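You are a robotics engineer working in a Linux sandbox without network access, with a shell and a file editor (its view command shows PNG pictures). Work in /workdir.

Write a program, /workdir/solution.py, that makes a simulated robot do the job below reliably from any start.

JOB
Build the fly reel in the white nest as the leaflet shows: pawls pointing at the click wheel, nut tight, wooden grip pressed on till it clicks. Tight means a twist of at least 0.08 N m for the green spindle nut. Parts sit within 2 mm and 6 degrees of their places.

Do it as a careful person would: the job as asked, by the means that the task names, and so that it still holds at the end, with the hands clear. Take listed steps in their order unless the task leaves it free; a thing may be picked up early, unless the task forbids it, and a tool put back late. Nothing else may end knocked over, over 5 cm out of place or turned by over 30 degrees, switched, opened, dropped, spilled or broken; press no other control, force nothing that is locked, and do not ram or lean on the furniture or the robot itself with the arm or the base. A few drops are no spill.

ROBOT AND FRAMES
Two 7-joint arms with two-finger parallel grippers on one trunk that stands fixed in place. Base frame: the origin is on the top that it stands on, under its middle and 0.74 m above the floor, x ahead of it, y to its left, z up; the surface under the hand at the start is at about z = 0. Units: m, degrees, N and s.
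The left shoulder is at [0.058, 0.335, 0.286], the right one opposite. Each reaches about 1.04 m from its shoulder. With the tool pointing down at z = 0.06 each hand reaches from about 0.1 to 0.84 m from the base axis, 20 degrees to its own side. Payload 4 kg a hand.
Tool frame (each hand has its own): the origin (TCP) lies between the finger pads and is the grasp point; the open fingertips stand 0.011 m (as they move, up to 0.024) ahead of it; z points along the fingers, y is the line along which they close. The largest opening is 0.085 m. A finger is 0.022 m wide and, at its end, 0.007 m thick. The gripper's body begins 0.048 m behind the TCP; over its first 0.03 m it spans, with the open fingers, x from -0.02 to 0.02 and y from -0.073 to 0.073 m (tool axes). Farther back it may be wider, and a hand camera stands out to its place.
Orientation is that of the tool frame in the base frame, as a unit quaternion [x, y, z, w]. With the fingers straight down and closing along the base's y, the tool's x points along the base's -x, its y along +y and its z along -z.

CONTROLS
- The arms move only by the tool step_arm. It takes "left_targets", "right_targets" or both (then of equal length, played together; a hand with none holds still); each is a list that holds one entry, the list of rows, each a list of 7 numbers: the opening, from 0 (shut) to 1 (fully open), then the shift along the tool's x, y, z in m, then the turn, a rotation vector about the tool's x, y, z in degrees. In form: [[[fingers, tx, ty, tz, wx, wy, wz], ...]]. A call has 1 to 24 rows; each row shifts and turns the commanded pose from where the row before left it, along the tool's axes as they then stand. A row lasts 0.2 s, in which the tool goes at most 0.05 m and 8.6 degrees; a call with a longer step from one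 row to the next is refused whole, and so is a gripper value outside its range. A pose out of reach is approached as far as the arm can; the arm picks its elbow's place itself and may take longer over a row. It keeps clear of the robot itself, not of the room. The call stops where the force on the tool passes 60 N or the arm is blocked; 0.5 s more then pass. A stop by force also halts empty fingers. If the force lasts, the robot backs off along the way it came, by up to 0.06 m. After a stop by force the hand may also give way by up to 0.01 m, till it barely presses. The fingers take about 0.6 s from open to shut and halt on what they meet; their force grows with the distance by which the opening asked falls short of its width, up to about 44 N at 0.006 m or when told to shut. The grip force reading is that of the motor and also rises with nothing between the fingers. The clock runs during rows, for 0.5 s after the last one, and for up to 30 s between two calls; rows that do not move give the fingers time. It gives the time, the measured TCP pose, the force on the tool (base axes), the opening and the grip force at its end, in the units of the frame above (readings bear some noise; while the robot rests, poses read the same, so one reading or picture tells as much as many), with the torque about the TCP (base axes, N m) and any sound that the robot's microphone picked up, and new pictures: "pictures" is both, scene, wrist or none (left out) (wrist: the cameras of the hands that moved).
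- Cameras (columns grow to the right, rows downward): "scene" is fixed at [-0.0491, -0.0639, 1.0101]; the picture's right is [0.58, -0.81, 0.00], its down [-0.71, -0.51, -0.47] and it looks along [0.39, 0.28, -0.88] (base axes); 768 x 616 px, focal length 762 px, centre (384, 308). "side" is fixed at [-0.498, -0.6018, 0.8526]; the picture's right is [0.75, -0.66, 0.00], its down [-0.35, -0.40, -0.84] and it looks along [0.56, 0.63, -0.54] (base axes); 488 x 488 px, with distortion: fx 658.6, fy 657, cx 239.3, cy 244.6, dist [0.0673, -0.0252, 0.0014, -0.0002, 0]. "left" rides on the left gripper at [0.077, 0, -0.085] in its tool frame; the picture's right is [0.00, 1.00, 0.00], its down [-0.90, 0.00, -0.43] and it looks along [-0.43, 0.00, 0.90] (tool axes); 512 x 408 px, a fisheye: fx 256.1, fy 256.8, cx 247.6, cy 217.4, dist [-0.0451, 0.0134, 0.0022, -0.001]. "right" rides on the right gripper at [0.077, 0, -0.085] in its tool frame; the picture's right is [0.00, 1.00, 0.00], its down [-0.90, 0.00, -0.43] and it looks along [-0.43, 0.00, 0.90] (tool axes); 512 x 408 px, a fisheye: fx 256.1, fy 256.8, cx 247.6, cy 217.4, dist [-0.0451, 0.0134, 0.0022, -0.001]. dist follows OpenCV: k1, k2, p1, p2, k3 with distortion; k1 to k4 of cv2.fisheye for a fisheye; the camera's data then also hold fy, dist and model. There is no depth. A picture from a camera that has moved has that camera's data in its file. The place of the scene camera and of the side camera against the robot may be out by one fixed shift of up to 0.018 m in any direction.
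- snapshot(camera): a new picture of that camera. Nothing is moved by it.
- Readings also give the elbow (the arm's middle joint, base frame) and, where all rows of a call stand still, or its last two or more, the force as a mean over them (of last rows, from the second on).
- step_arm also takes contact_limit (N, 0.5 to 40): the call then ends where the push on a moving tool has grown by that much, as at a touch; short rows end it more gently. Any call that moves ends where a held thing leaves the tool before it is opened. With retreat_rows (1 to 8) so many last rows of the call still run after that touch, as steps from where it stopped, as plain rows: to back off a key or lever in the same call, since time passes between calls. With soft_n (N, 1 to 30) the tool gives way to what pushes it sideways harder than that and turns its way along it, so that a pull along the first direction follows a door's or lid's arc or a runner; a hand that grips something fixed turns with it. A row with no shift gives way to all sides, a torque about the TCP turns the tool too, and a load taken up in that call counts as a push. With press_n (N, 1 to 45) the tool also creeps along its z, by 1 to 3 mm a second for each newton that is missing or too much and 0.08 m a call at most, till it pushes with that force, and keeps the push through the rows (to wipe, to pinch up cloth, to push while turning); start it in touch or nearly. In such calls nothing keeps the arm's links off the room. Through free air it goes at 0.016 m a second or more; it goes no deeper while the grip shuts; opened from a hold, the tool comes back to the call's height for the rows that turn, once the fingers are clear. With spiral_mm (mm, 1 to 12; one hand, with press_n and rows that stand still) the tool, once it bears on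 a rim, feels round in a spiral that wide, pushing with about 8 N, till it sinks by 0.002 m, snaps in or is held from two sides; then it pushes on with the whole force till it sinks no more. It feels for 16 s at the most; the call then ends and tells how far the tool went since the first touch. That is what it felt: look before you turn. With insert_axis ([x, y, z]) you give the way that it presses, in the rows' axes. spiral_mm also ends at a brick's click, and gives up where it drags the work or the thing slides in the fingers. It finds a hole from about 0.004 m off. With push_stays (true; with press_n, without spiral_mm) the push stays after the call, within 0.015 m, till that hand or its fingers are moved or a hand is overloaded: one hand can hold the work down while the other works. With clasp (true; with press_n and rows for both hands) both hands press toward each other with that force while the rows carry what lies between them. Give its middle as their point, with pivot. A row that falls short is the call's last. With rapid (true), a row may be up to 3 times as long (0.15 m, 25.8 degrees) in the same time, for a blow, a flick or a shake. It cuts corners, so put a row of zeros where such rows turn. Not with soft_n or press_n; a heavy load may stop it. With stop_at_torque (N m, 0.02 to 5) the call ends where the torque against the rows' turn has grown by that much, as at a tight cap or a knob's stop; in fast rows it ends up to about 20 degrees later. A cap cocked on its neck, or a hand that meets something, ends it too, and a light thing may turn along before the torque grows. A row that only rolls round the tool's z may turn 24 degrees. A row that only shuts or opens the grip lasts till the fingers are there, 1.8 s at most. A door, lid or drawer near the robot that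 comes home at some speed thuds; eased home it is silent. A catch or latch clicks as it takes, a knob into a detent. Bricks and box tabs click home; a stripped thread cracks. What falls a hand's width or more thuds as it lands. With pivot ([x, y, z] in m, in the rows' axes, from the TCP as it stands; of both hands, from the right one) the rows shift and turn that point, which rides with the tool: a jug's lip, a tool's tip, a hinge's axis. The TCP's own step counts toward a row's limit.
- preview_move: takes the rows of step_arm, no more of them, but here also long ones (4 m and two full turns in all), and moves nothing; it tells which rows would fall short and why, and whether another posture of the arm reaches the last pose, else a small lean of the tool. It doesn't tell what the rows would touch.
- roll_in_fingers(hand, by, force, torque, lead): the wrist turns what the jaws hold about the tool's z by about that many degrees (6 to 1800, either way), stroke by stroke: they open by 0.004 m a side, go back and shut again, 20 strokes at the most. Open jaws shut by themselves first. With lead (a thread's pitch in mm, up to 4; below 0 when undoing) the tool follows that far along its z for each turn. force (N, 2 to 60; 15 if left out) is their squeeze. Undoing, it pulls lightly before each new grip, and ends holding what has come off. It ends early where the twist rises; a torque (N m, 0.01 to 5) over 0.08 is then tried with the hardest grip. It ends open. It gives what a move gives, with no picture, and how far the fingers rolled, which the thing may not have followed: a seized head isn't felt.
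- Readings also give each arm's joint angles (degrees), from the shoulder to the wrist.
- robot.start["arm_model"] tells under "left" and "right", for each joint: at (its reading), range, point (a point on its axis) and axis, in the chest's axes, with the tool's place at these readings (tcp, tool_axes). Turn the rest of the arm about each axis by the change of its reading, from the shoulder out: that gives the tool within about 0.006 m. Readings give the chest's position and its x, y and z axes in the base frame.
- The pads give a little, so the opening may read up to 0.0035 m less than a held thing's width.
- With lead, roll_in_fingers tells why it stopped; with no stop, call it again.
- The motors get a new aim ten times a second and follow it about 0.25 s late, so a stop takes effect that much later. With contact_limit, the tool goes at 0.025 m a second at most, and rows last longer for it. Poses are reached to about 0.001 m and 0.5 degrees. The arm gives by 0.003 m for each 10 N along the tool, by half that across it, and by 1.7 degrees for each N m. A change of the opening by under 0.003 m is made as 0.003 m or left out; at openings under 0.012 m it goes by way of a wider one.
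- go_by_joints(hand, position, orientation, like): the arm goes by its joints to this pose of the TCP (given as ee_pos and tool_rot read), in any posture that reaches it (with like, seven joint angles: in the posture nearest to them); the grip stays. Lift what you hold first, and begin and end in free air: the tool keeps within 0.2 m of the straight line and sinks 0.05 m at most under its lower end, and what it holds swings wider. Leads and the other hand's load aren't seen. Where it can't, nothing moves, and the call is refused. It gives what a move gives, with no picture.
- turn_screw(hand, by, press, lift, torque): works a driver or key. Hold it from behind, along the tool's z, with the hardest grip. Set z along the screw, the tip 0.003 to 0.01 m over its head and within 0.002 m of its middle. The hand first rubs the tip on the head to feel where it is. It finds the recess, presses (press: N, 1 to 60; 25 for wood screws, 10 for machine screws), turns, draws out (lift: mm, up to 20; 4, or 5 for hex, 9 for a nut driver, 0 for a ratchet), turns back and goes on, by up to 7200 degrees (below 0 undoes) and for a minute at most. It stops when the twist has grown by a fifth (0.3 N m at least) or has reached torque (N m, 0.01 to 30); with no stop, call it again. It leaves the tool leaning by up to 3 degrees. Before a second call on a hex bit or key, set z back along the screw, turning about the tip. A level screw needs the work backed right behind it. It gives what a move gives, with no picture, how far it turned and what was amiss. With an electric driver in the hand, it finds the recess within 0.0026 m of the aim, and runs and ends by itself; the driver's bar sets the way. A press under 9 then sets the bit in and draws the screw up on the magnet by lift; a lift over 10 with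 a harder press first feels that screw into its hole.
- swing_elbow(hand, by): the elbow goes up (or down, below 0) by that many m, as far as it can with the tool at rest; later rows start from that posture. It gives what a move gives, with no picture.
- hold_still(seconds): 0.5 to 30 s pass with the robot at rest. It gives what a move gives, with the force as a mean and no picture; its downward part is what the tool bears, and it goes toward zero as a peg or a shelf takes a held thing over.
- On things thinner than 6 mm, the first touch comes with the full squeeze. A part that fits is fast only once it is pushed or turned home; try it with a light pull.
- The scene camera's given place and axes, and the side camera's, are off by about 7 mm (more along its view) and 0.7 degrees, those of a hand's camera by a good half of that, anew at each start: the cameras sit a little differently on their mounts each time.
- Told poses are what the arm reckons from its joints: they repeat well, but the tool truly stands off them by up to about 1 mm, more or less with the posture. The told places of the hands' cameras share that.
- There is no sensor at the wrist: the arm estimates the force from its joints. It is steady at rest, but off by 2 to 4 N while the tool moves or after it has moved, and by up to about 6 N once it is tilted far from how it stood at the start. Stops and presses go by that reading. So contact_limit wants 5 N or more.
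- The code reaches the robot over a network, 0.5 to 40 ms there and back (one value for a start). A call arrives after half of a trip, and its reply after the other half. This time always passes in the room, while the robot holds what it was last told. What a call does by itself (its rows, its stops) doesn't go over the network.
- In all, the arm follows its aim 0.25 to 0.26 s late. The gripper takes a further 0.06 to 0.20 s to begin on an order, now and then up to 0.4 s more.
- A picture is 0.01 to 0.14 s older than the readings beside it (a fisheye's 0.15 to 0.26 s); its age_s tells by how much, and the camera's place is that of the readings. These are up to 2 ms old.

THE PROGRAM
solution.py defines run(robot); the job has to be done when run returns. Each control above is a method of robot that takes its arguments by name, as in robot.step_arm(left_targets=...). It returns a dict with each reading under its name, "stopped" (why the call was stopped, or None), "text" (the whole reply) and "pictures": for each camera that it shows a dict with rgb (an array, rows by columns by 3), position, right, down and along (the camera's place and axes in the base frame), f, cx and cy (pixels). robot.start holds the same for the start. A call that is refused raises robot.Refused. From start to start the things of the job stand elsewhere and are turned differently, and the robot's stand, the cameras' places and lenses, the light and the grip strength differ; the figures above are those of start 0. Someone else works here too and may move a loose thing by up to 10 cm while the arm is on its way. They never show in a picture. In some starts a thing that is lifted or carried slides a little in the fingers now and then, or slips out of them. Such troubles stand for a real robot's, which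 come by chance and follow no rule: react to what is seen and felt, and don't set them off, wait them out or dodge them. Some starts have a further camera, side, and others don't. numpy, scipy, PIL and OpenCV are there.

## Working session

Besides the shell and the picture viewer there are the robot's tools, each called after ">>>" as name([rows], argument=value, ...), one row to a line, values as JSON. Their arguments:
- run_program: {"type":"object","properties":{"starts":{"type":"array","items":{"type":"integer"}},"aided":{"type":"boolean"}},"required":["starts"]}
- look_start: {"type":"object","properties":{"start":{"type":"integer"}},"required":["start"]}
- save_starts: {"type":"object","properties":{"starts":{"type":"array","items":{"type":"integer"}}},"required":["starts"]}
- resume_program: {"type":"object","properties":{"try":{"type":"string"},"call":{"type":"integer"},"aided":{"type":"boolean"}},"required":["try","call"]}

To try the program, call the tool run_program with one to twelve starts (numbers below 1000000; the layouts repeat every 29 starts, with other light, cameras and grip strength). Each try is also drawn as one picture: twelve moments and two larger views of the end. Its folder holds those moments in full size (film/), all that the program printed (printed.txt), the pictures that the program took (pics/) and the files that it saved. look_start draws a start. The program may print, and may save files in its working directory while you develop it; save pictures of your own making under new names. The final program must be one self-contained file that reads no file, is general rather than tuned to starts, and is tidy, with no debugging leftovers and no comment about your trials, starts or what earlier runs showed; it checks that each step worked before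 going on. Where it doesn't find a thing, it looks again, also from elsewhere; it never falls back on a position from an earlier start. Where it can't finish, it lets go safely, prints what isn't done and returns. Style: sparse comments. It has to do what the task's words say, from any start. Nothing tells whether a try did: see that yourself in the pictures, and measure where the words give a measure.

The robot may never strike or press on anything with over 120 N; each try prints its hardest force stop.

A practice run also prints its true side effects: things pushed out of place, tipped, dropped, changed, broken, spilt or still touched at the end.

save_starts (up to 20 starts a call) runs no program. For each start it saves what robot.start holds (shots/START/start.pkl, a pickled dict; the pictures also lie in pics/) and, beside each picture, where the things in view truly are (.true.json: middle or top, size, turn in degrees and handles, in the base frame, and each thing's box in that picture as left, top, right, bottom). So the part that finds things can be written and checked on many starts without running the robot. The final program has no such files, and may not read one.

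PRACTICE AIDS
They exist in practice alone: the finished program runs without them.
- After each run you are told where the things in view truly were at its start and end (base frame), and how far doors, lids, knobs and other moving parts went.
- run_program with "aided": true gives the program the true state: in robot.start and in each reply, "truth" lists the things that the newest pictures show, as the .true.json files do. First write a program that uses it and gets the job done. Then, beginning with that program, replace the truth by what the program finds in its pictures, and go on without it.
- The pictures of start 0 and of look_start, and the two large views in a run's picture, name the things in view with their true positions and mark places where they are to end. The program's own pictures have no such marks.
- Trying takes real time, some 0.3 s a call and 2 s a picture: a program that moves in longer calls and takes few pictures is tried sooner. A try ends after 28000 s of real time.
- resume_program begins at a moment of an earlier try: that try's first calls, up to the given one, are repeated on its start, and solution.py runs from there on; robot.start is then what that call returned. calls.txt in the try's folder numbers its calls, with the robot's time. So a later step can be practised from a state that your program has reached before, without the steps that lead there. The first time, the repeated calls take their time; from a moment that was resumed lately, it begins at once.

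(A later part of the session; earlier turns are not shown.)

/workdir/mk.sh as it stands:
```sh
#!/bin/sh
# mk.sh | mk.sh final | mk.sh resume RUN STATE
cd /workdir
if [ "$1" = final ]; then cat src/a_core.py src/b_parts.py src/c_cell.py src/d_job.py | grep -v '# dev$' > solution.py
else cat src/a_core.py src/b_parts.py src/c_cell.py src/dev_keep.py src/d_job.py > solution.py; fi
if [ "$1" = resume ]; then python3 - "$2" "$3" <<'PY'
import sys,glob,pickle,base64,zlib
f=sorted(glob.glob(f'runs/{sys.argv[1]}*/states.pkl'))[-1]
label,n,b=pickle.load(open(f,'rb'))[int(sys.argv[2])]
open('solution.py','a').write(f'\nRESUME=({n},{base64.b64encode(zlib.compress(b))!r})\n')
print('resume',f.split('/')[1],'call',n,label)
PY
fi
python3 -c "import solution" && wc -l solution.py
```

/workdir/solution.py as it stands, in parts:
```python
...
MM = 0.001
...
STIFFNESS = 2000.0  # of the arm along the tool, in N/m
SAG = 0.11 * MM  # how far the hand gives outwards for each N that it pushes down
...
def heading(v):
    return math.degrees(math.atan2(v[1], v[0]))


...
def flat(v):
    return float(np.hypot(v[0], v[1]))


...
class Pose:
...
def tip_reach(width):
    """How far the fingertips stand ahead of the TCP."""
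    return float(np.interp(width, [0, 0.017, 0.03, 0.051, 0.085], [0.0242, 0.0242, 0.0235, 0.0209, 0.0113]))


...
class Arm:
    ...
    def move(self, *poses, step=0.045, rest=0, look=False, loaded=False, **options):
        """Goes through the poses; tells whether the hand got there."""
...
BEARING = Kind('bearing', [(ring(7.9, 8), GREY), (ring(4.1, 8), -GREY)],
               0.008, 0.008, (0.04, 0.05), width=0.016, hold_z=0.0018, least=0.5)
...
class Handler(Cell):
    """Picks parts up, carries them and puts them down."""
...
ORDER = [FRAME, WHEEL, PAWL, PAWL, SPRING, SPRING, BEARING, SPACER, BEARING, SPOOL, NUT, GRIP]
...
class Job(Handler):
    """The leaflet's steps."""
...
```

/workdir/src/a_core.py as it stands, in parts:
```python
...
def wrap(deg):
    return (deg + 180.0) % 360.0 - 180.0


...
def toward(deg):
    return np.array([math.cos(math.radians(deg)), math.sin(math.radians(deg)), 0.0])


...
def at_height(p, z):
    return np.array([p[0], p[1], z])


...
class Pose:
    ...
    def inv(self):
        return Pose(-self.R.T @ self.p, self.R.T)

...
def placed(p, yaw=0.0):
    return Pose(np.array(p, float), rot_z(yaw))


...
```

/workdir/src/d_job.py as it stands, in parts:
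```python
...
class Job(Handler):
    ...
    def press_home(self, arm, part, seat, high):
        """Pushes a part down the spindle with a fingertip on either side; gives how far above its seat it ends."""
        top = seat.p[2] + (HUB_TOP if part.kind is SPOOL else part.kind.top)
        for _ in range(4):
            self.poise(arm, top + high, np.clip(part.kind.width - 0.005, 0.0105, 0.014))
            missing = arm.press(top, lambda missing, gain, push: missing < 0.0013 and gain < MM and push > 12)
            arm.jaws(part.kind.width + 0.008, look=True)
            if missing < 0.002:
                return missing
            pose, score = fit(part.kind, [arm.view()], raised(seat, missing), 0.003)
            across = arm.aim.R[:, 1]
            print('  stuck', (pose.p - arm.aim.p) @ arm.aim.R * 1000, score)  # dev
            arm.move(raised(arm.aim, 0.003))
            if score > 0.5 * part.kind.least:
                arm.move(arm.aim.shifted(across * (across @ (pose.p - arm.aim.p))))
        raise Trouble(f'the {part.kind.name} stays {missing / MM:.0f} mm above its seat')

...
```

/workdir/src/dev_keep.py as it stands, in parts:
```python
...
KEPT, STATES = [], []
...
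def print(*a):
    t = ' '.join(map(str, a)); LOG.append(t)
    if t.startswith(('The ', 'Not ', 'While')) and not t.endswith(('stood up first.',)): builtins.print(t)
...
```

View /workdir/runs/036_start43/film.png

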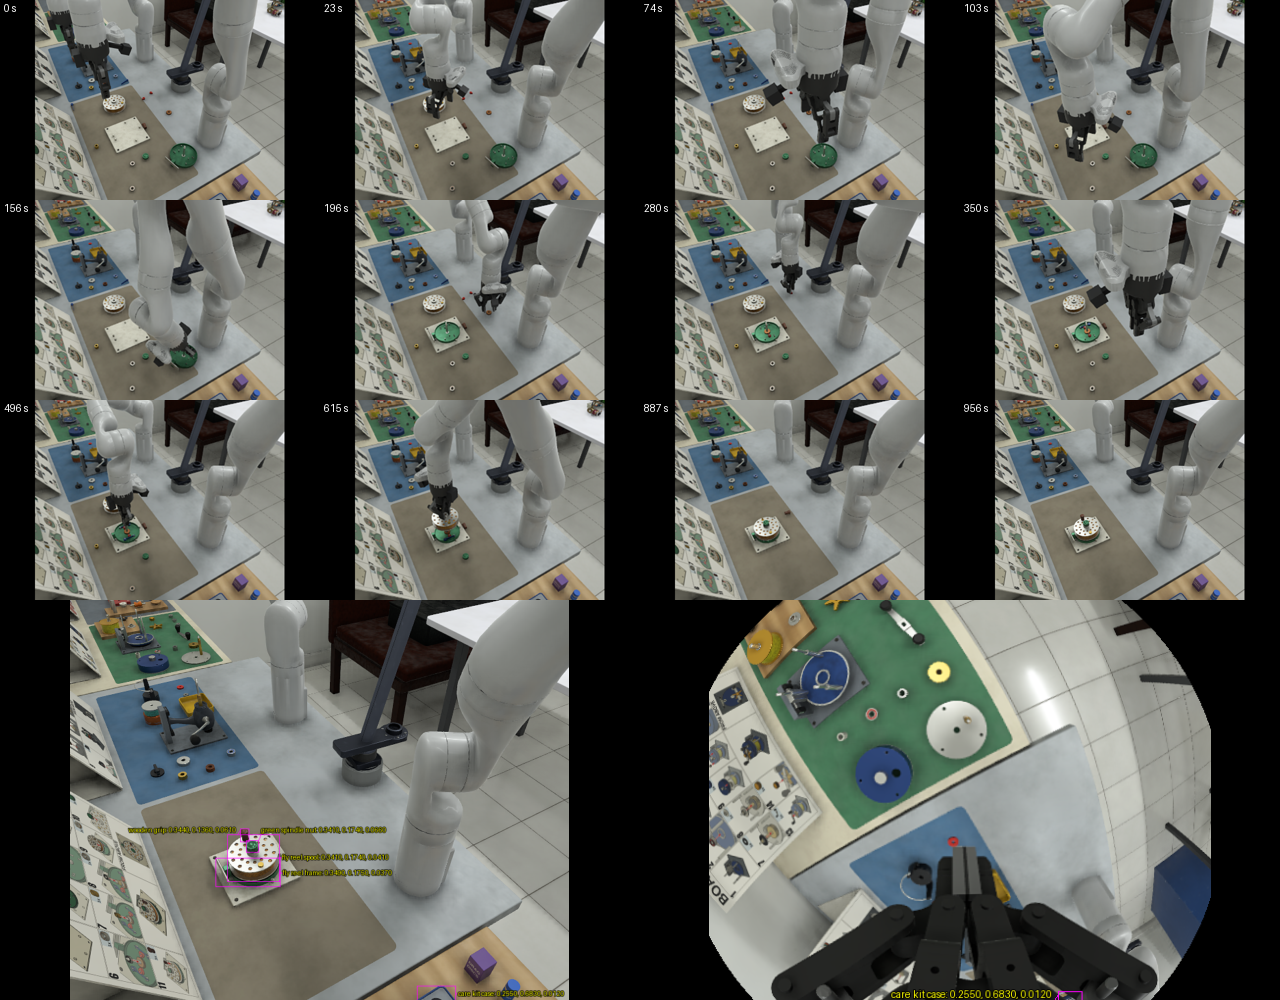

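```bash
cd /workdir; grep -B8 -A3 -E "spiral" runs/036_start4[23]/log.txt -h | cut -c1-260; echo ------; grep -B16 -A14 stuck runs/036_start44/log.txt | cut -c1-200; echo -----; grep -B4 -A3 "slid in" runs/036_start43/log.txt | cut -c1-200
```

```text
plan pawl right [-0. -0.] [91. -0.] [ 0.   0.  28.2] 4.8
  seen [ 0.67 -0.15] 0.0 0.65
  seen [0.17 0.35] 0.0 0.44
  down [-0.15  0.27  0.  ] False [0.7 1.2 0.7]
  closed 0.012 0.2 [ 0.63  0.17 -0.2 ] 0.2
  carried 0.012 0.21 [ 0.09 -0.48  0.  ] 0.0
  base [0.12 0.  ] -0.13 0.28
  lowered [-0.04  0.44  4.2 ] True [ 2.2  1.4 -0.1] 
   spiral {'stopped': 'stopped in row 3 (right hand): it sank and bears again, or is held from two sides; the commanded pose is now the measured one', 'the right tool went since the first touch': [0.0, 0.0019, 0.0]} [-0.6  0.3  0.2]
  base [0.23 0.66] 0.42 0.28
  placed [0.4  0.39] -1.2 0.79
== state 5 spring call 120
--
plan pawl right [90. -0.] [94. -0.] [ 0.   0.  28.2] 3.0
  seen [0.09 0.  ] 0.0 0.64
  seen [0.06 0.11] -1.9 0.39
  down [-0.29 -0.66 -0.8 ] False [-0.8  2.6  0. ]
  closed 0.012 0.18 [0.57 0.18 0.  ] 0.3
  carried 0.012 0.22 [ 0.16 -0.16  0.  ] -0.0
  base [-0.93 -0.08] 0.14 0.25
  lowered [ 0.58 -0.5   4.8 ] True [-1.8 -0.8  0.5] 
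   spiral {'stopped': 'stopped in row 3 (right hand): it sank and bears again, or is held from two sides; the commanded pose is now the measured one', 'the right tool went since the first touch': [-0.0003, -0.0002, -0.0091]} [-1.5  0.3  0.6]
  base [ 0.15 -1.53] 0.27 0.31
  placed [0.47 0.46] 1.7 0.75
== state 5 pawl call 119
--
plan spring right [41. -0.] [199.  -0.] [ 0.   0.  28.7] 5.8
  seen [0.45 0.22] -0.7 0.57
  seen [ 0.02 -0.04] 0.3 0.45
  down [-0.14  0.17 -0.3 ] False [-1.7  0.7 -0.4]
  closed 0.0108 0.32 [ 0.42 -0.05  0.37] -0.1
  carried 0.0108 0.48 [ 0.16 -0.1  -0.  ] 0.4
  base [ 0.   -0.17] 0.0 0.41
  lowered [0.57 0.45 8.17] True [-2.7 -1.4 -1.1] 
   spiral {'the right tool went since the first touch': [-0.0004, -0.0016, -0.0003]} [-5.6  0.4  7.4]
  base [2.07 0.21] 0.43 0.46
  placed [0.61 0.27] -0.9 0.56
== state 10 bearing call 195
------
  down [0.69 0.13 0.  ] False [ 0.3  1.7 -1.7]
  closed 0.016 0.99 [ 0.13  0.09 -0.48] 0.1
  carried 0.016 0.66 [ 0.1  -0.06  0.  ] 0.0
  base [-0.34  1.29] 0.0 0.42
  lowered [ 0.33  0.9  41.72] True [0.1 1.3 0.6] 
    push 0.5 39.1 [0.08 0.18] [2.  1.5] 11.2 
    push 5.1 37.1 [0.58 0.28] [3.  0.8] 11.5 
    push 10.8 36.3 [ 0.48 -0.02] [ 2.3 -1.1] 11.5 
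    push 15.8 36.1 [ 0.38 -0.12] [ 2.4 -1.9] 11.5 
    push 19.0 34.2 [ 0.38 -0.02] [ 0.2 -1.2] 12.0 
    push 25.0 34.1 [0.48 0.08] [-0.8 -2.8] 12.5 
    push 31.3 34.0 [0.48 0.18] [-0.6 -3.6] 12.5 
    push 37.4 33.8 [0.48 0.28] [-0.6 -4.3] 12.5 
    push 43.4 33.7 [0.48 0.38] [-1.3 -4.3] 12.5 
    push 49.7 33.1 [0.48 0.68] [-1.1 -5.2] 12.5 
    push 50.8 32.7 [0.38 0.88] [-1.3 -5.1] 12.5 
  stuck [-0.68  1.06 33.11] 0.9299237436345371
    push 1.7 38.5 [-0.78 -0.35] [2.1 1.5] 10.5 
    push 0.7 34.9 [ 0.42 -0.75] [1.9 1. ] 10.5 
    push 4.6 34.0 [0.42 0.75] [1.3 1. ] 10.5 
    push 9.6 33.5 [0.72 1.35] [2.2 2.4] 10.5 
    push 16.7 33.3 [0.72 1.55] [1.7 0.5] 10.7 
    push 18.2 31.6 [0.92 1.85] [0.3 1. ] 10.7 
    push 22.8 29.6 [0.72 1.55] [-0.7 -1.1] 11.2 
    push 18.6 22.9 [0.82 1.45] [ 1.2 -1. ] 10.7 
    push 20.1 18.8 [0.82 1.25] [ 0.9 -0.1] 10.7 
    push 18.4 15.4 [0.72 1.25] [1.7 1.3] 10.7 
    push 20.2 11.4 [0.82 1.45] [0.4 1.5] 10.7 
    push 19.6 6.9 [0.82 1.55] [-0.9 -0.5] 10.7 
    push 21.1 3.3 [0.82 1.35] [ 1.  -0.7] 10.7 
    push 20.7 0.4 [0.92 1.55] [2.5 0.2] 10.7 
-----
  seen [-0.39 -0.21] 0.0 0.43
  down [0.23 0.23 0.24] False [1.3 0.2 0.7]
  closed 0.0076 0.34 [ 0.09 -0.17 -0.23] 0.3
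  carried 0.0076 0.31 [ 1.74  0.33 -0.  ] 0.0
The frame once more: it slid in the fingers.
== state 1 frame call 53
  carried 0.0076 0.21 [2.95 1.02 0.  ] 1.9
  lowered [-0.42  0.13  7.71] True [2.  0.2 1.3] 
--
  seen [-0.23  0.3 ] -0.7 0.45
  down [ 0.37  0.6  -0.1 ] False [-2.2  0.5  0.4]
  closed 0.012 0.2 [-0.92  0.32 -0.17] 0.1
  carried 0.012 0.2 [ 1.44 -0.18 -0.  ] 0.0
The pawl once more: it slid in the fingers.
== state 4 pawl call 98
  carried 0.012 0.18 [ 1.36 -0.18  0.  ] 0.0
  lowered [-0.04  0.63  3.03] True [-1.2  0.8  0.7] 
--
  seen [ 0.38 -0.2 ] 0.0 0.41
  down [ 0.05 -0.22 -0.56] False [0.5 0.5 0.6]
  closed 0.0211 0.26 [ 0.05 -0.29  0.45] 0.1
  carried 0.0211 0.46 [-2.05  1.44 -0.  ] 0.0
The nut once more: it slid in the fingers.
== state 15 nut call 287
  carried 0.0211 0.37 [-2.05  1.44  0.  ] 0.0
  lowered [-0.14  0.43  0.79] True [-0.2 -1.4  2.3] 
```

```bash
cd /workdir; cat >> src/dev_keep.py <<'EOF'
def verdict():
    T = next((d['truth'] for *_, d in KEPT[::-1] if d.get('truth')), None)
    F = [t for t in T or [] if t['name'] == 'fly reel frame']
    if not F: return
    F = F[0]; fp = placed(at_height(F['centre'], 0) - 0.008 * toward(F['yaw'] + 90), F['yaw'] + 90)
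    want = {'bronze click wheel': [(0, 0, 15.3)], 'red pawl': [(0, 21.2, 14), (0, -21.2, 14)], 'pawl spring': [(4, 31.2, 14), (-4, -31.2, 14)],
            'small spool bearing': [(0, 0, 23), (0, 0, 45)], 'brass bearing spacer': [(0, 0, 34)], 'fly reel spool': [(0, 0, 41)],
            'green spindle nut': [(0, 0, 66)], 'wooden grip': [(0, -38.2, 61.3)]}
    out, n = [], 0
    for t in T:
        if t['name'] in want:
            n += 1
            d = min(np.linalg.norm(fp.inv() @ t['centre'] * 1000 - w) for w in want[t['name']])
            yaw = abs(wrap(2 * (t['yaw'] - F['yaw'])) / 2) if 'pawl' in t['name'] else abs(wrap(t['yaw'] - F['yaw'])) if t['name'] == 'fly reel spool' else 0
            if d > 1.6 or yaw > 3.5 or t['tilt'] > 3: out.append((t['name'], round(d, 1), yaw, t['tilt']))
    print('The verdict:', n, 'seen; frame z', F['centre'][2], 'tilt', F['tilt'], 'odd:', out)
_end2 = dev_end
def dev_end():
    verdict(); _end2()
EOF
sed -i 's/np.clip(part.kind.width - 0.005, 0.0105, 0.014)/np.clip(part.kind.width - 0.0045, 0.0105, 0.014)/' src/d_job.py; ./mk.sh
```

```text
1475 solution.py
```

>>> run_program(starts=[58,59,60,61,62,63,64,65], aided=true)

```text
start 58: the program ran to its end; ended at 700 s after 371 calls; force stops 0; side effects: none; picture: runs/037_start58/film.png
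truly, at the start (base frame, m): fly reel frame middle [0.329, 0.415, 0.031], turned -99.0 degrees; bronze click wheel middle [0.344, 0.135, 0.004], turned 94.0 degrees; red pawl middle [0.257, 0.149, 0.004], turned -44.0 degrees; pawl spring middle [0.421, 0.249, 0.004], turned 34.0 degrees; small spool bearing middle [0.218, 0.479, 0.004], turned 149.0 degrees; red pawl middle [0.152, -0.003, 0.004], turned 71.0 degrees; pawl spring middle [0.051, 0.146, 0.004], turned -67.0 degrees; small spool bearing middle [0.162, 0.37, 0.004], turned -4.0 degrees; brass bearing spacer middle [0.399, 0.149, 0.007], turned -148.0 degrees; fly reel spool middle [0.403, 0.02, 0.02], turned 77.0 degrees; green spindle nut middle [0.186, 0.21, 0.007], turned -108.0 degrees; wooden grip middle [0.119, 0.198, 0.007], turned 143.0 degrees; knurled rotor nut middle [0.372, -0.081, 0.007], turned -84.0 degrees; rusty bearing middle [0.303, -0.088, 0.006], turned -84.0 degrees; winged drag nut middle [0.427, -0.125, 0.01], turned -84.0 degrees; bearing retainer middle [0.359, -0.142, 0.005], turned -84.0 degrees
truly, at the end (base frame, m): fly reel frame middle [0.303, 0.259, 0.037], turned -84.0 degrees; bronze click wheel middle [0.296, 0.258, 0.016], turned 112.0 degrees; red pawl middle [0.298, 0.238, 0.014], turned -85.0 degrees; pawl spring middle [0.296, 0.29, 0.014], turned 96.0 degrees; small spool bearing middle [0.32, 0.14, 0.004], turned 148.0 degrees; red pawl middle [0.293, 0.279, 0.014], turned 97.0 degrees; pawl spring middle [0.295, 0.227, 0.014], turned -84.0 degrees; small spool bearing middle [0.295, 0.259, 0.023], turned -14.0 degrees; brass bearing spacer middle [0.295, 0.259, 0.034], turned -143.0 degrees; fly reel spool middle [0.403, 0.02, 0.02], turned 77.0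 degrees; green spindle nut middle [0.186, 0.21, 0.007], turned -108.0 degrees; wooden grip middle [0.119, 0.198, 0.007], turned 143.0 degrees; care kit leaflet middle [0.448, 0.838, 0.133], turned -84.0 degrees; care kit case middle [0.196, 0.766, 0.012], turned -84.0 degrees; pink swab carton middle [0.007, 0.789, 0.031], turned -84.0 degrees; orange wax stick middle [0.061, 0.949, 0.028], turned -84.0 degrees
The spring once more: it lay elsewhere.
The spring once more: it had to be moved first.
The bearing once more: it had to be moved first.
The bearing once more: it had to be moved first.
The bearing once more: it slid in the fingers.
The right arm keeps its posture.
The bearing once more: the hand did not get there.
The bearing once more: the hand did not get there.
The bearing once more: it slid in the fingers.
The bearing once more: it slid in the fingers.
The bearing once more: it slid in the fingers.
The bearing once more: it slid in the fingers.
The bearing once more: it slid in the fingers.
The bearing once more: it slid in the fingers.
Not done: the bearing could not be fitted. Still to fit: bearing, spool, nut, grip
The verdict: 11 seen; frame z 0.037 tilt 0 odd: [('small spool bearing', np.float64(37.0), 0, 0), ('fly reel spool', np.float64(262.3), 161.0, 0), ('green spindle nut', np.float64(133.0), 0, 0), ('wooden grip', np.float64(189.3), 0, 86)]

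start 59: the program ran to its end; ended at 760 s after 348 calls; force stops 0; side effects: none; picture: runs/037_start59/film.png
truly, at the start (base frame, m): fly reel frame middle [0.269, 0.369, 0.031], turned 71.0 degrees; bronze click wheel middle [0.222, 0.174, 0.004], turned -87.0 degrees; red pawl middle [0.32, -0.036, 0.004], turned -95.0 degrees; pawl spring middle [0.206, 0.108, 0.004], turned -128.0 degrees; small spool bearing middle [0.161, 0.282, 0.004], turned -158.0 degrees; red pawl middle [0.289, -0.09, 0.004], turned 51.0 degrees; pawl spring middle [0.093, -0.018, 0.004], turned -69.0 degrees; small spool bearing middle [0.386, 0.307, 0.004], turned 20.0 degrees; brass bearing spacer middle [0.074, 0.068, 0.007], turned -4.0 degrees; fly reel spool middle [0.412, -0.021, 0.02], turned -14.0 degrees; green spindle nut middle [0.166, 0.179, 0.007], turned -112.0 degrees; wooden grip middle [0.261, 0.031, 0.007], turned -175.0 degrees; fly reel leaflet middle [0.613, 0.218, 0.133], turned -92.0 degrees; care kit case middle [0.327, 0.679, 0.012], turned -94.0 degrees; care kit leaflet middle [0.588, 0.707, 0.133], turned -94.0 degrees; knurled rotor nut middle [0.358, -0.185, 0.007], turned -94.0 degrees
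truly, at the end (base frame, m): fly reel frame middle [0.348, 0.162, 0.037], turned -94.0 degrees; bronze click wheel middle [0.34, 0.163, 0.016], turned -90.0 degrees; red pawl middle [0.339, 0.142, 0.014], turned -94.0 degrees; pawl spring middle [0.334, 0.132, 0.014], turned -94.0 degrees; small spool bearing middle [0.34, 0.162, 0.057], turned -164.0 degrees; red pawl middle [0.341, 0.184, 0.014], turned 87.0 degrees; pawl spring middle [0.346, 0.193, 0.014], turned 86.0 degrees; small spool bearing middle [0.34, 0.163, 0.023], turned 17.0 degrees; brass bearing spacer middle [0.34, 0.163, 0.034], turned -38.0 degrees; fly reel spool middle [0.412, -0.021, 0.02], turned -14.0 degrees; green spindle nut middle [0.166, 0.179, 0.007], turned -112.0 degrees; wooden grip middle [0.261, 0.031, 0.007], turned -175.0 degrees; gear brush middle [0.154, 0.867, 0.045], turned -94.0 degrees; pink swab carton middle [0.145, 0.733, 0.031], turned -94.0 degrees; yellow grease jar middle [0.15, 0.808, 0.021], turned -94.0 degrees; green cleaner flask middle [0.157, 0.923, 0.04], turned -94.0 degrees
The spring once more: it had to be moved first.
The bearing once more: it had to be moved first.
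The bearing once more: it is not on the spindle.
The bearing once more: it lay elsewhere.
The bearing once more: it was not where it had been seen.
The bearing once more: it was not where it had been seen.
The bearing once more: it lay elsewhere.
The bearing once more: it was not where it had been seen.
The bearing once more: it lay elsewhere.
The bearing once more: it was not where it had been seen.
The bearing once more: it lay elsewhere.
Not done: the bearing could not be fitted. Still to fit: bearing, spool, nut, grip
The verdict: 11 seen; frame z 0.037 tilt 0 odd: [('small spool bearing', np.float64(12.0), 0, 5), ('fly reel spool', np.float64(198.3), 80.0, 0), ('green spindle nut', np.float64(184.5), 0, 0), ('wooden grip', np.float64(132.3), 0, 86)]

start 60: the program ran to its end; ended at 744 s after 278 calls; force stops 0; side effects: none; picture: runs/037_start60/film.png
truly, at the start (base frame, m): fly reel frame middle [0.31, 0.289, 0.031], turned 3.0 degrees; bronze click wheel middle [0.219, 0.065, 0.004], turned -128.0 degrees; red pawl middle [0.168, -0.001, 0.004], turned -35.0 degrees; pawl spring middle [0.219, 0.196, 0.004], turned -3.0 degrees; small spool bearing middle [0.269, -0.06, 0.004], turned 60.0 degrees; red pawl middle [0.19, -0.083, 0.004], turned -58.0 degrees; pawl spring middle [0.087, 0.042, 0.004], turned -175.0 degrees; small spool bearing middle [0.201, 0.142, 0.004], turned 52.0 degrees; brass bearing spacer middle [0.45, 0.272, 0.007], turned -21.0 degrees; fly reel spool middle [0.424, -0.068, 0.02], turned 67.0 degrees; green spindle nut middle [0.139, 0.084, 0.007], turned -92.0 degrees; wooden grip middle [0.266, 0.038, 0.007], turned -30.0 degrees; care kit leaflet middle [0.62, 0.618, 0.133], turned -95.0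 degrees; care kit case middle [0.358, 0.598, 0.012], turned -95.0 degrees; fly reel leaflet middle [0.627, 0.055, 0.133], turned -95.0 degrees; knurled rotor nut middle [0.362, -0.266, 0.007], turned -95.0 degrees
truly, at the end (base frame, m): fly reel frame middle [0.363, 0.081, 0.037], turned -95.0 degrees; bronze click wheel middle [0.355, 0.081, 0.015], turned -89.0 degrees; red pawl middle [0.356, 0.102, 0.014], turned 72.0 degrees; pawl spring middle [0.349, 0.05, 0.014], turned -96.0 degrees; small spool bearing middle [0.355, 0.081, 0.023], turned 85.0 degrees; red pawl middle [0.353, 0.06, 0.014], turned -93.0 degrees; small spool bearing middle [0.355, 0.081, 0.045], turned 63.0 degrees; brass bearing spacer middle [0.355, 0.081, 0.034], turned -56.0 degrees; fly reel spool middle [0.355, 0.081, 0.041], turned -97.0 degrees; green spindle nut middle [0.355, 0.081, 0.066], turned -66.0 degrees; wooden grip middle [0.35, 0.043, 0.061], turned -51.0 degrees; pink swab carton middle [0.178, 0.658, 0.031], turned -95.0 degrees; white oiler middle [0.171, 0.59, 0.04], turned -95.0 degrees; surf reel spool middle [0.323, -0.564, 0.025], turned -95.0 degrees; bearing tube middle [0.166, 0.537, 0.029], turned -95.0 degrees; scrap tray middle [0.199, -0.555, 0.011], turned -95.0 degrees
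The spring once more: it had to be moved first.
The fly reel is built.
The verdict: 11 seen; frame z 0.037 tilt 0 odd: [('red pawl', np.float64(1.2), 13.0, 0), ('wooden grip', np.float64(1.8), 0, 1)]

start 61: the program ran to its end; ended at 509 s after 256 calls; force stops 0; side effects: none; picture: runs/037_start61/film.png
truly, at the start (base frame, m): fly reel frame middle [0.181, 0.563, 0.031], turned 41.0 degrees; bronze click wheel middle [0.144, 0.227, 0.004], turned -19.0 degrees; red pawl middle [0.199, 0.253, 0.004], turned -175.0 degrees; pawl spring middle [0.191, 0.161, 0.004], turned 2.0 degrees; small spool bearing middle [0.193, 0.442, 0.004], turned 96.0 degrees; red pawl middle [0.266, 0.184, 0.004], turned 23.0 degrees; pawl spring middle [0.308, 0.067, 0.004], turned -15.0 degrees; small spool bearing middle [0.382, 0.496, 0.004], turned -10.0 degrees; brass bearing spacer middle [0.424, 0.375, 0.007], turned -150.0 degrees; fly reel spool middle [0.382, 0.2, 0.02], turned 13.0 degrees; green spindle nut middle [0.309, 0.476, 0.007], turned -96.0 degrees; wooden grip middle [0.162, 0.273, 0.007], turned 84.0 degrees; fly reel leaflet middle [0.575, 0.358, 0.133], turned -87.0 degrees; knurled rotor nut middle [0.358, 0.002, 0.007], turned -87.0 degrees; winged drag nut middle [0.411, -0.045, 0.01], turned -87.0 degrees; bearing retainer middle [0.341, -0.059, 0.005], turned -87.0 degrees
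truly, at the end (base frame, m): fly reel frame middle [0.31, 0.346, 0.037], turned -87.0 degrees; bronze click wheel middle [0.302, 0.346, 0.016], turned -31.0 degrees; red pawl middle [0.303, 0.325, 0.014], turned -87.0 degrees; pawl spring middle [0.191, 0.161, 0.004], turned 2.0 degrees; small spool bearing middle [0.193, 0.442, 0.004], turned 96.0 degrees; red pawl middle [0.232, 0.23, 0.005], turned 168.0 degrees; pawl spring middle [0.308, 0.067, 0.004], turned -15.0 degrees; small spool bearing middle [0.382, 0.496, 0.004], turned -10.0 degrees; brass bearing spacer middle [0.424, 0.375, 0.007], turned -150.0 degrees; fly reel spool middle [0.382, 0.2, 0.02], turned 13.0 degrees; green spindle nut middle [0.309, 0.476, 0.007], turned -96.0 degrees; wooden grip middle [0.162, 0.273, 0.007], turned 84.0 degrees; care kit case middle [0.231, 0.857, 0.012], turned -87.0 degrees; white oiler middle [0.048, 0.823, 0.04], turned -87.0 degrees; bearing tube middle [0.051, 0.769, 0.029], turned -87.0 degrees; pink swab carton middle [0.045, 0.891, 0.031], turned -87.0 degrees
The pawl once more: it had to be moved first.
The pawl once more: it had to be moved first.
The pawl once more: it had to be moved first.
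The pawl once more: it had to be moved first.
The pawl once more: it had to be moved first.
The pawl once more: it had to be moved first.
The pawl once more: it had to be moved first.
The pawl once more: it had to be moved first.
The pawl once more: it slipped out of the fingers.
The pawl once more: it lay elsewhere.
Not done: the pawl could not be fitted. Still to fit: pawl, spring, spring, bearing, spacer, bearing, spool, nut, grip
The verdict: 11 seen; frame z 0.037 tilt 0 odd: [('pawl spring', np.float64(188.1), 89.0, 0), ('small spool bearing', np.float64(146.8), 0, 0), ('red pawl', np.float64(118.5), 75.0, 90), ('pawl spring', np.float64(247.6), 72.0, 0), ('small spool bearing', np.float64(171.4), 0, 0), ('brass bearing spacer', np.float64(128.4), 0, 0), ('fly reel spool', np.float64(167.4), 100.0, 0), ('green spindle nut', np.float64(143.3), 0, 0), ('wooden grip', np.float64(155.9), 0, 86)]

start 62: the program ran to its end; ended at 228 s after 101 calls; force stops 0; side effects: none; picture: runs/037_start62/film.png
truly, at the start (base frame, m): fly reel frame middle [0.395, 0.183, 0.031], turned 80.0 degrees; bronze click wheel middle [0.217, 0.014, 0.004], turned -87.0 degrees; red pawl middle [0.182, -0.021, 0.004], turned -22.0 degrees; pawl spring middle [0.196, 0.062, 0.004], turned -87.0 degrees; small spool bearing middle [0.178, 0.12, 0.004], turned 54.0 degrees; red pawl middle [0.071, 0.036, 0.004], turned -65.0 degrees; pawl spring middle [0.207, -0.084, 0.004], turned 21.0 degrees; small spool bearing middle [0.329, 0.299, 0.004], turned 53.0 degrees; brass bearing spacer middle [0.227, 0.235, 0.007], turned 46.0 degrees; fly reel spool middle [0.346, -0.113, 0.02], turned -139.0 degrees; green spindle nut middle [0.232, 0.154, 0.007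], turned 69.0 degrees; wooden grip middle [0.146, 0.016, 0.007], turned -154.0 degrees; fly reel leaflet middle [0.594, 0.027, 0.133], turned -97.0 degrees; knurled rotor nut middle [0.321, -0.288, 0.007], turned -97.0 degrees; winged drag nut middle [0.365, -0.343, 0.01], turned -97.0 degrees; rusty bearing middle [0.252, -0.279, 0.006], turned -97.0 degrees
truly, at the end (base frame, m): fly reel frame middle [0.331, 0.059, 0.037], turned -97.0 degrees; bronze click wheel middle [0.323, 0.06, 0.016], turned -63.0 degrees; red pawl middle [0.325, 0.081, 0.014], turned 83.0 degrees; pawl spring middle [0.196, 0.062, 0.004], turned -87.0 degrees; small spool bearing middle [0.178, 0.12, 0.004], turned 54.0 degrees; red pawl middle [0.071, 0.036, 0.004], turned -65.0 degrees; pawl spring middle [0.207, -0.084, 0.004], turned 21.0 degrees; small spool bearing middle [0.329, 0.299, 0.004], turned 53.0 degrees; brass bearing spacer middle [0.227, 0.235, 0.007], turned 46.0 degrees; fly reel spool middle [0.346, -0.113, 0.02], turned -139.0 degrees; green spindle nut middle [0.232, 0.154, 0.007], turned 69.0 degrees; wooden grip middle [0.146, 0.016, 0.007], turned -154.0 degrees; pink swab carton middle [0.161, 0.641, 0.031], turned -97.0 degrees; surf reel spool middle [0.276, -0.584, 0.025], turned -97.0 degrees; white oiler middle [0.153, 0.573, 0.04], turned -97.0 degrees; scrap tray middle [0.151, -0.573, 0.011], turned -97.0 degrees
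Not done: the pawl lies out of reach. Still to fit: pawl, spring, spring, bearing, spacer, bearing, spool, nut, grip
The verdict: 11 seen; frame z 0.037 tilt 0 odd: [('pawl spring', np.float64(124.0), 10.0, 0), ('small spool bearing', np.float64(158.1), 0, 0), ('red pawl', np.float64(249.7), 32.0, 0), ('pawl spring', np.float64(157.2), 62.0, 0), ('small spool bearing', np.float64(239.9), 0, 0), ('brass bearing spacer', np.float64(201.5), 0, 0), ('fly reel spool', np.float64(175.7), 42.0, 0), ('green spindle nut', np.float64(143.6), 0, 0), ('wooden grip', np.float64(180.9), 0, 86)]

start 63: the program ran to its end; ended at 945 s after 405 calls; force stops 0; side effects: none; picture: runs/037_start63/film.png
truly, at the start (base frame, m): fly reel frame middle [0.237, 0.342, 0.031], turned 34.0 degrees; bronze click wheel middle [0.222, -0.038, 0.004], turned -108.0 degrees; red pawl middle [0.373, -0.02, 0.004], turned 49.0 degrees; pawl spring middle [0.107, 0.094, 0.004], turned 84.0 degrees; small spool bearing middle [0.205, 0.223, 0.004], turned 109.0 degrees; red pawl middle [0.269, -0.113, 0.004], turned -103.0 degrees; pawl spring middle [0.109, 0.2, 0.004], turned 95.0 degrees; small spool bearing middle [0.041, 0.144, 0.004], turned -167.0 degrees; brass bearing spacer middle [0.199, 0.082, 0.007], turned -25.0 degrees; fly reel spool middle [0.362, -0.116, 0.02], turned -108.0 degrees; green spindle nut middle [0.267, 0.222, 0.007], turned -83.0 degrees; wooden grip middle [0.438, 0.104, 0.007], turned 25.0 degrees; care kit leaflet middle [0.48, 0.683, 0.133], turned -86.0 degrees; fly reel leaflet middle [0.579, 0.061, 0.133], turned -86.0 degrees; care kit case middle [0.225, 0.621, 0.012], turned -86.0 degrees; knurled rotor nut middle [0.368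, -0.231, 0.007], turned -86.0 degrees
truly, at the end (base frame, m): fly reel frame middle [0.312, 0.111, 0.037], turned -86.0 degrees; bronze click wheel middle [0.304, 0.111, 0.015], turned -88.0 degrees; red pawl middle [0.302, 0.132, 0.014], turned 93.0 degrees; pawl spring middle [0.305, 0.142, 0.014], turned 94.0 degrees; small spool bearing middle [0.304, 0.111, 0.023], turned 99.0 degrees; red pawl middle [0.305, 0.09, 0.014], turned -86.0 degrees; pawl spring middle [0.302, 0.08, 0.014], turned -86.0 degrees; small spool bearing middle [0.304, 0.111, 0.045], turned 168.0 degrees; brass bearing spacer middle [0.304, 0.111, 0.034], turned -36.0 degrees; fly reel spool middle [0.304, 0.111, 0.042], turned -87.0 degrees; green spindle nut middle [0.304, 0.111, 0.066], turned -94.0 degrees; wooden grip middle [0.398, 0.237, 0.007], turned -30.0 degrees; orange wax stick middle [0.096, 0.81, 0.028], turned -86.0 degrees; gear brush middle [0.028, 0.785, 0.045], turned -86.0 degrees; green cleaner flask middle [0.024, 0.841, 0.04], turned -86.0 degrees; care kit leaflet middle [0.48, 0.683, 0.133], turned -86.0 degrees
The spring once more: it slipped out of the fingers.
The grip once more: it had to be moved first.
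The grip once more: it had to be moved first.
The grip once more: it had to be moved first.
The grip once more: it had to be moved first.
The grip once more: it had to be moved first.
The grip once more: it had to be moved first.
The grip once more: it had to be moved first.
The grip once more: it had to be moved first.
The grip once more: it had to be moved first.
The grip once more: it had to be moved first.
Not done: the grip could not be fitted. Still to fit: grip
The verdict: 11 seen; frame z 0.037 tilt 0 odd: [('wooden grip', np.float64(196.0), 0, 86)]

start 64: the program ran to its end; ended at 500 s after 262 calls; force stops 0; side effects: none; picture: runs/037_start64/film.png
truly, at the start (base frame, m): fly reel frame middle [0.434, 0.241, 0.031], turned 169.0 degrees; bronze click wheel middle [0.238, 0.081, 0.004], turned -158.0 degrees; red pawl middle [0.176, -0.047, 0.004], turned 148.0 degrees; pawl spring middle [0.106, 0.184, 0.004], turned 42.0 degrees; small spool bearing middle [0.268, 0.235, 0.004], turned -120.0 degrees; red pawl middle [0.107, -0.155, 0.004], turned -14.0 degrees; pawl spring middle [0.324, -0.028, 0.004], turned 76.0 degrees; small spool bearing middle [0.155, 0.128, 0.004], turned 10.0 degrees; brass bearing spacer middle [0.458, -0.037, 0.007], turned 96.0 degrees; fly reel spool middle [0.344, -0.123, 0.02], turned -34.0 degrees; green spindle nut middle [0.126, 0.078, 0.007], turned -169.0 degrees; wooden grip middle [0.242, 0.158, 0.007], turned 13.0 degrees; fly reel leaflet middle [0.614, 0.054, 0.133], turned -94.0 degrees; knurled rotor nut middle [0.357, -0.274, 0.007], turned -94.0 degrees; rusty bearing middle [0.287, -0.269, 0.006], turned -94.0 degrees; winged drag nut middle [0.403, -0.327, 0.01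], turned -94.0 degrees
truly, at the end (base frame, m): fly reel frame middle [0.35, 0.074, 0.037], turned -94.0 degrees; bronze click wheel middle [0.342, 0.074, 0.016], turned 168.0 degrees; red pawl middle [0.343, 0.095, 0.014], turned 86.0 degrees; pawl spring middle [0.336, 0.043, 0.014], turned -95.0 degrees; small spool bearing middle [0.342, 0.074, 0.023], turned -136.0 degrees; red pawl middle [0.34, 0.054, 0.014], turned -95.0 degrees; pawl spring middle [0.348, 0.105, 0.014], turned 86.0 degrees; small spool bearing middle [0.342, 0.074, 0.031], turned -8.0 degrees; brass bearing spacer middle [0.458, -0.037, 0.007], turned 96.0 degrees; fly reel spool middle [0.344, -0.123, 0.02], turned -34.0 degrees; green spindle nut middle [0.126, 0.078, 0.007], turned -169.0 degrees; wooden grip middle [0.242, 0.158, 0.007], turned 13.0 degrees; gear brush middle [0.161, 0.78, 0.045], turned -94.0 degrees; orange wax stick middle [0.232, 0.795, 0.028], turned -94.0 degrees; green cleaner flask middle [0.165, 0.836, 0.04], turned -94.0 degrees; white oiler middle [0.147, 0.578, 0.04], turned -94.0 degrees
The click wheel once more: it lay elsewhere.
The bearing once more: it is not on the spindle.
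Not done: the bearing stays 7 mm above its seat. Still to fit: bearing, spacer, bearing, spool, nut, grip
The verdict: 11 seen; frame z 0.037 tilt 0 odd: [('small spool bearing', np.float64(12.0), 0, 8), ('small spool bearing', np.float64(38.0), 0, 0), ('brass bearing spacer', np.float64(163.2), 0, 0), ('fly reel spool', np.float64(197.7), 60.0, 0), ('green spindle nut', np.float64(223.0), 0, 0), ('wooden grip', np.float64(165.1), 0, 86)]

start 65: the program ran to its end; ended at 844 s after 391 calls; force stops 0; side effects: none; picture: runs/037_start65/film.png
truly, at the start (base frame, m): fly reel frame middle [0.32, 0.416, 0.031], turned -124.0 degrees; bronze click wheel middle [0.227, 0.087, 0.004], turned -159.0 degrees; red pawl middle [0.113, -0.016, 0.004], turned 95.0 degrees; pawl spring middle [0.449, 0.144, 0.004], turned 163.0 degrees; small spool bearing middle [0.231, 0.218, 0.004], turned 13.0 degrees; red pawl middle [0.108, -0.064, 0.004], turned -150.0 degrees; pawl spring middle [0.216, 0.01, 0.004], turned -59.0 degrees; small spool bearing middle [0.137, 0.298, 0.004], turned 24.0 degrees; brass bearing spacer middle [0.181, 0.248, 0.007], turned 70.0 degrees; fly reel spool middle [0.401, -0.042, 0.02], turned 15.0 degrees; green spindle nut middle [0.449, 0.207, 0.007], turned -84.0 degrees; wooden grip middle [0.276, 0.085, 0.007], turned 175.0 degrees; knurled rotor nut middle [0.372, -0.151, 0.007], turned -90.0 degrees; rusty bearing middle [0.302, -0.151, 0.006], turned -90.0 degrees; winged drag nut middle [0.422, -0.201, 0.01], turned -90.0 degrees; fly reel leaflet middle [0.606, 0.194, 0.133], turned -90.0 degrees
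truly, at the end (base frame, m): fly reel frame middle [0.339, 0.194, 0.037], turned -90.0 degrees; bronze click wheel middle [0.331, 0.194, 0.016], turned -130.0 degrees; red pawl middle [0.331, 0.215, 0.014], turned 90.0 degrees; pawl spring middle [0.327, 0.163, 0.014], turned -90.0 degrees; small spool bearing middle [0.331, 0.194, 0.023], turned -2.0 degrees; red pawl middle [0.332, 0.173, 0.014], turned -92.0 degrees; pawl spring middle [0.335, 0.225, 0.014], turned 90.0 degrees; small spool bearing middle [0.331, 0.194, 0.058], turned 6.0 degrees; brass bearing spacer middle [0.331, 0.194, 0.034], turned 55.0 degrees; fly reel spool middle [0.401, -0.042, 0.02], turned 15.0 degrees; green spindle nut middle [0.449, 0.207, 0.007], turned -84.0 degrees; wooden grip middle [0.276, 0.085, 0.007], turned 175.0 degrees; orange wax stick middle [0.171, 0.906, 0.028], turned -90.0 degrees; gear brush middle [0.101, 0.886, 0.045], turned -90.0 degrees; pink swab carton middle [0.102, 0.752, 0.031], turned -90.0 degrees; yellow grease jar middle [0.102, 0.827, 0.021], turned -90.0 degrees
The pawl once more: it lay elsewhere.
The pawl once more: it slid in the fingers.
The pawl once more: it was not where it had been seen.
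The pawl once more: it had to be moved first.
The bearing once more: it was not where it had been seen.
The bearing once more: it was not where it had been seen.
The bearing once more: it had to be moved first.
The bearing once more: it slid in the fingers.
The bearing once more: it slid in the fingers.
The bearing once more: it is not on the spindle.
The bearing once more: it was not where it had been seen.
Not done: the bearing lies out of reach. Still to fit: bearing, spool, nut, grip
The verdict: 11 seen; frame z 0.037 tilt 0 odd: [('small spool bearing', np.float64(13.0), 0, 8), ('fly reel spool', np.float64(247.1), 105.0, 0), ('green spindle nut', np.float64(132.6), 0, 0), ('wooden grip', np.float64(104.8), 0, 86)]
```

```bash
cd /workdir; echo "== 59"; grep -B22 -m1 "not on the spindle" runs/037_start59/log.txt | cut -c1-170; echo "== 64"; grep -B22 -m1 "not on the spindle" runs/037_start64/log.txt | cut -c1-170;  echo "== 65"; grep -B20 -m1 "not on the spindle" runs/037_start65/log.txt | cut -c1-170
```

```text
== 59
  lowered [ 0.47 -0.04  2.93] False [-0.2 -1.7  5.9] 
  seen [ 1.19 -0.3 ] 0.0 0.97
The bearing once more: it had to be moved first.
== state 10 bearing call 202
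plan bearing right [30. -0.] [27. -0.] [ 0.  0. 26.] 0.1
  seen [ 0.   -0.09] 0.0 0.95
  seen [-0.27  0.07] 0.0 0.99
  down [0.68 0.03 0.  ] False [-0.5 -0.1  2.6]
  closed 0.0156 0.99 [-0.19 -0.03  0.07] 0.1
  carried 0.0156 0.8 [-0.1  -0.16  0.  ] -0.0
  base [-0.51 -0.45] 0.17 0.35
  lowered [-0.3  -0.18 18.38] True [0.3 0.1 2.6] 
    push 2.1 16.2 [-0.18 -0.32] [ 0.1 -0.4] 11.7 
    push 8.2 15.8 [0.22 0.18] [-0.1 -1.9] 11.7 
    push 12.3 13.3 [0.42 0.38] [-0.1 -2.3] 12.9 
    push 17.6 13.1 [0.42 0.38] [-0.4 -2.4] 13.2 
    push 23.8 12.8 [0.42 0.28] [ 0.3 -3. ] 13.2 
    push 8.7 -0.5 [-1.08 -0.92] [0.7 0.5] 15.6 
    push 11.1 -2.9 [-0.78 -0.82] [-0.8 -2.4] 15.6 
    push 10.8 -6.2 [-0.48 -0.42] [-0.1 -1.2] 15.6 
  base [-0.44 -0.5 ] -0.43 0.41
  placed [-3.99 -2.88] -0.0 0.26
The bearing once more: it is not on the spindle.
== 64
  seen [ 0.68 -1.01] 0.0 0.9
  seen [0.25 0.  ] 0.0 0.98
  down [ 0.11 -0.1  -0.7 ] False [ 0.7 -0.6  0.6]
  closed 0.0156 0.98 [ 0.02 -0.05  0.41] 0.0
  carried 0.0156 0.95 [-0.1 -0.1  0. ] -0.0
  base [-1.15  0.  ] 0.16 0.34
  lowered [ 0.54  0.21 40.31] True [-0.8  0.1  0.1] 
    push 2.0 38.2 [-0.06  0.06] [ 1.2 -0.8] 12.0 
    push 9.0 37.8 [0.24 0.26] [ 0.2 -2.6] 12.0 
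    push 11.1 35.9 [0.94 0.36] [ 1.4 -2. ] 13.2 
    push 17.3 35.7 [0.94 0.46] [ 0.1 -2.6] 13.2 
    push 23.8 35.1 [1.14 0.16] [-0.6 -3.1] 14.0 
    push 7.3 21.0 [-0.66 -1.54] [-0.2 -0.4] 15.6 
    push 10.1 17.9 [-0.06 -1.14] [-0.3 -2.7] 15.6 
    push 12.1 15.0 [ 0.44 -1.04] [ 0.2 -4.6] 15.6 
    push 12.4 11.1 [ 0.64 -0.84] [ 0.  -3.8] 15.2 
    push 12.0 7.3 [ 0.54 -0.74] [ 0.1 -4.6] 15.2 
    push 11.4 3.0 [ 0.84 -0.74] [ 0.5 -3.9] 15.2 
    push 12.0 -1.2 [ 1.24 -0.64] [ 0.1 -3.8] 15.2 
    push 7.6 -7.1 [ 0.94 -0.64] [ 0.5 -0.8] 16.8 
  base [-1.78 -0.65] 0.47 0.39
  placed [-3.73 -2.59] -0.0 0.17
The bearing once more: it is not on the spindle.
== 65
  lowered [-0.04  0.86  2.94] True [-0.4  2.3  2.4] 
  seen [-0.29  0.77] 0.0 0.95
plan bearing right [75. -0.] [60. -0.] [ 0.  0. 26.] 0.0
  seen [-0.15  0.  ] 0.0 0.92
  seen [0.31 0.17] 0.0 0.95
  down [ 0.66 -0.39  0.3 ] False [0.4 2.3 1.4]
  closed 0.0161 0.88 [ 0.17 -0.17 -0.24] -0.1
  carried 0.0161 0.36 [-0.   -0.28  0.  ] -0.0
  base [-0.09 -0.57] 0.16 0.36
  lowered [ 0.26 -0.02 18.26] True [0.8 0.8 0.7] 
    push 2.4 15.7 [-0.22 -0.48] [-0.7  1.8] 11.5 
    push 7.4 15.5 [-0.12 -0.28] [-1.5  0.2] 11.5 
    push 12.1 15.0 [0.18 0.22] [-1.3 -0.3] 12.3 
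    push 15.2 13.7 [0.38 0.32] [-0.9 -0.2] 12.9 
    push 19.7 12.3 [0.28 0.52] [-1.4 -1.7] 14.0 
    push 8.9 0.5 [-0.02 -0.68] [0.9 2.7] 15.7 
    push 10.8 -2.5 [ 0.28 -0.18] [-1.   0.4] 15.7 
    push 10.0 -6.3 [0.58 0.42] [0.5 0. ] 15.7 
  base [ 0.08 -1.11] -0.26 0.38
  placed [-1.68 -4.23] 0.0 0.23
The bearing once more: it is not on the spindle.
```

```bash
cd /workdir; for s in 59 64 65; do grep -E "state.*(bearing|spacer)" runs/037_start$s/log.txt | head -4; done; cat > /tmp/e3.py <<'EOF'

def tell(arm):
    r = arm.robot.snapshot(camera=arm.side)
    T = r.get('truth') or []
    b = max((t for t in T if t['name'] == 'small spool bearing' and flat(np.array(t['centre']) - arm.pose.p) < 0.01), key=lambda t: t['centre'][2], default=None)
    return b and (b['centre'][2], 'tilt', b['tilt'], np.round((np.array(b['centre']) - arm.pose.p) @ arm.pose.R[:, :2] * 1000, 1))
def press(self, top, enough):
    start, idle, seat = self.aim, self.force[2], top + tip_reach(self.opening)
    inward = toward(heading(self.shoulder - start.p))
    push, gain = 0.0, math.inf
    print('    start', tell(self))
    while push < 50 and self.pose.p[2] > seat - 0.004 and not enough(self.pose.p[2] - seat, gain, push):
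        before, step = self.pose.p[2], min(0.004, (54 - push) / STIFFNESS)
        lean = SAG * (push + 0.5 * step * STIFFNESS) * inward
        self.move(Pose(at_height(start.p + lean, self.aim.p[2] - step), start.R), rest=1, loaded=True)
        push, gain = self.force[2] - idle, before - self.pose.p[2]
        z = (self.pose.p[2] - 0.0242 - 0.006) * 1000
        if z > 46 or gain < 0.002: print('    push', round(push, 1), 'tipz', round(z, 1), (self.pose.p - start.p) @ start.R[:, :2] * 1000, round(self.width * 1000, 1), tell(self))
        if self.reply['stopped'] or self.aim.p[2] < seat - 0.04:
            break
    missing = self.pose.p[2] - seat
    self.move(Pose(at_height(start.p, self.pose.p[2] + MM * (self.opening > 0)), start.R), step=0.008, loaded=True)
    return missing
Arm.press = press
_let_go = Handler.let_go
def let_go(self):
    if self.grasp.part.kind is BEARING and self.grasp.arm.pose.p[2] > 0.06:
        arm = self.grasp.arm; n = []
        print('  gripped push')
        arm.press(0.006 + 0.040, lambda m, g, p: n.append(1) or len(n) > 4)
    _let_go(self)
Handler.let_go = let_go
_poise = Handler.poise
Handler.poise = lambda self, arm, top, gap: _poise(self, arm, top, min(gap, 0.0100))
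ORDER[9:] = []
Job.withdraw = lambda self: None
EOF
./mk.sh resume 037_start64 7; cat /tmp/e3.py >> solution.py
```

```text
== state 7 bearing call 140
== state 8 spacer call 171
== state 9 bearing call 184
== state 10 bearing call 202
== state 7 bearing call 146
== state 8 bearing call 175
== state 10 bearing call 187
== state 11 spacer call 218
== state 12 bearing call 230
== state 13 bearing call 235
resume 037_start64 call 146 bearing
1477 solution.py
```

>>> resume_program(try="037_start64", call=146, aided=true)

```text
start 64: the program ran to its end; ended at 467 s after 107 calls; force stops 0; side effects: none; picture: runs/038_start64/film.png
truly, at the start (base frame, m): fly reel frame middle [0.434, 0.241, 0.031], turned 169.0 degrees; bronze click wheel middle [0.238, 0.081, 0.004], turned -158.0 degrees; red pawl middle [0.176, -0.047, 0.004], turned 148.0 degrees; pawl spring middle [0.106, 0.184, 0.004], turned 42.0 degrees; small spool bearing middle [0.268, 0.235, 0.004], turned -120.0 degrees; red pawl middle [0.107, -0.155, 0.004], turned -14.0 degrees; pawl spring middle [0.324, -0.028, 0.004], turned 76.0 degrees; small spool bearing middle [0.155, 0.128, 0.004], turned 10.0 degrees; brass bearing spacer middle [0.458, -0.037, 0.007], turned 96.0 degrees; fly reel spool middle [0.344, -0.123, 0.02], turned -34.0 degrees; green spindle nut middle [0.126, 0.078, 0.007], turned -169.0 degrees; wooden grip middle [0.242, 0.158, 0.007], turned 13.0 degrees; fly reel leaflet middle [0.614, 0.054, 0.133], turned -94.0 degrees; knurled rotor nut middle [0.357, -0.274, 0.007], turned -94.0 degrees; rusty bearing middle [0.287, -0.269, 0.006], turned -94.0 degrees; winged drag nut middle [0.403, -0.327, 0.01], turned -94.0 degrees
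truly, at the end (base frame, m): fly reel frame middle [0.35, 0.074, 0.037], turned -95.0 degrees; bronze click wheel middle [0.342, 0.074, 0.016], turned 167.0 degrees; red pawl middle [0.343, 0.095, 0.014], turned 86.0 degrees; pawl spring middle [0.335, 0.043, 0.014], turned -95.0 degrees; small spool bearing middle [0.342, 0.075, 0.023], turned -139.0 degrees; red pawl middle [0.34, 0.053, 0.014], turned -96.0 degrees; pawl spring middle [0.348, 0.105, 0.014], turned 85.0 degrees; small spool bearing middle [0.342, 0.075, 0.045], turned -10.0 degrees; brass bearing spacer middle [0.342, 0.074, 0.034], turned 121.0 degrees; fly reel spool middle [0.344, -0.123, 0.02], turned -34.0 degrees; green spindle nut middle [0.126, 0.078, 0.007], turned -169.0 degrees; wooden grip middle [0.242, 0.158, 0.007], turned 13.0 degrees; fly reel leaflet middle [0.614, 0.054, 0.133], turned -94.0 degrees; gear brush middle [0.161, 0.78, 0.045], turned -94.0 degrees; orange wax stick middle [0.232, 0.795, 0.028], turned -94.0 degrees; green cleaner flask middle [0.165, 0.836, 0.04], turned -94.0 degrees
The fly reel is built.
The verdict: 11 seen; frame z 0.037 tilt 0 odd: [('fly reel spool', np.float64(198.8), 61.0, 0), ('green spindle nut', np.float64(224.0), 0, 0), ('wooden grip', np.float64(164.4), 0, 86)]
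```

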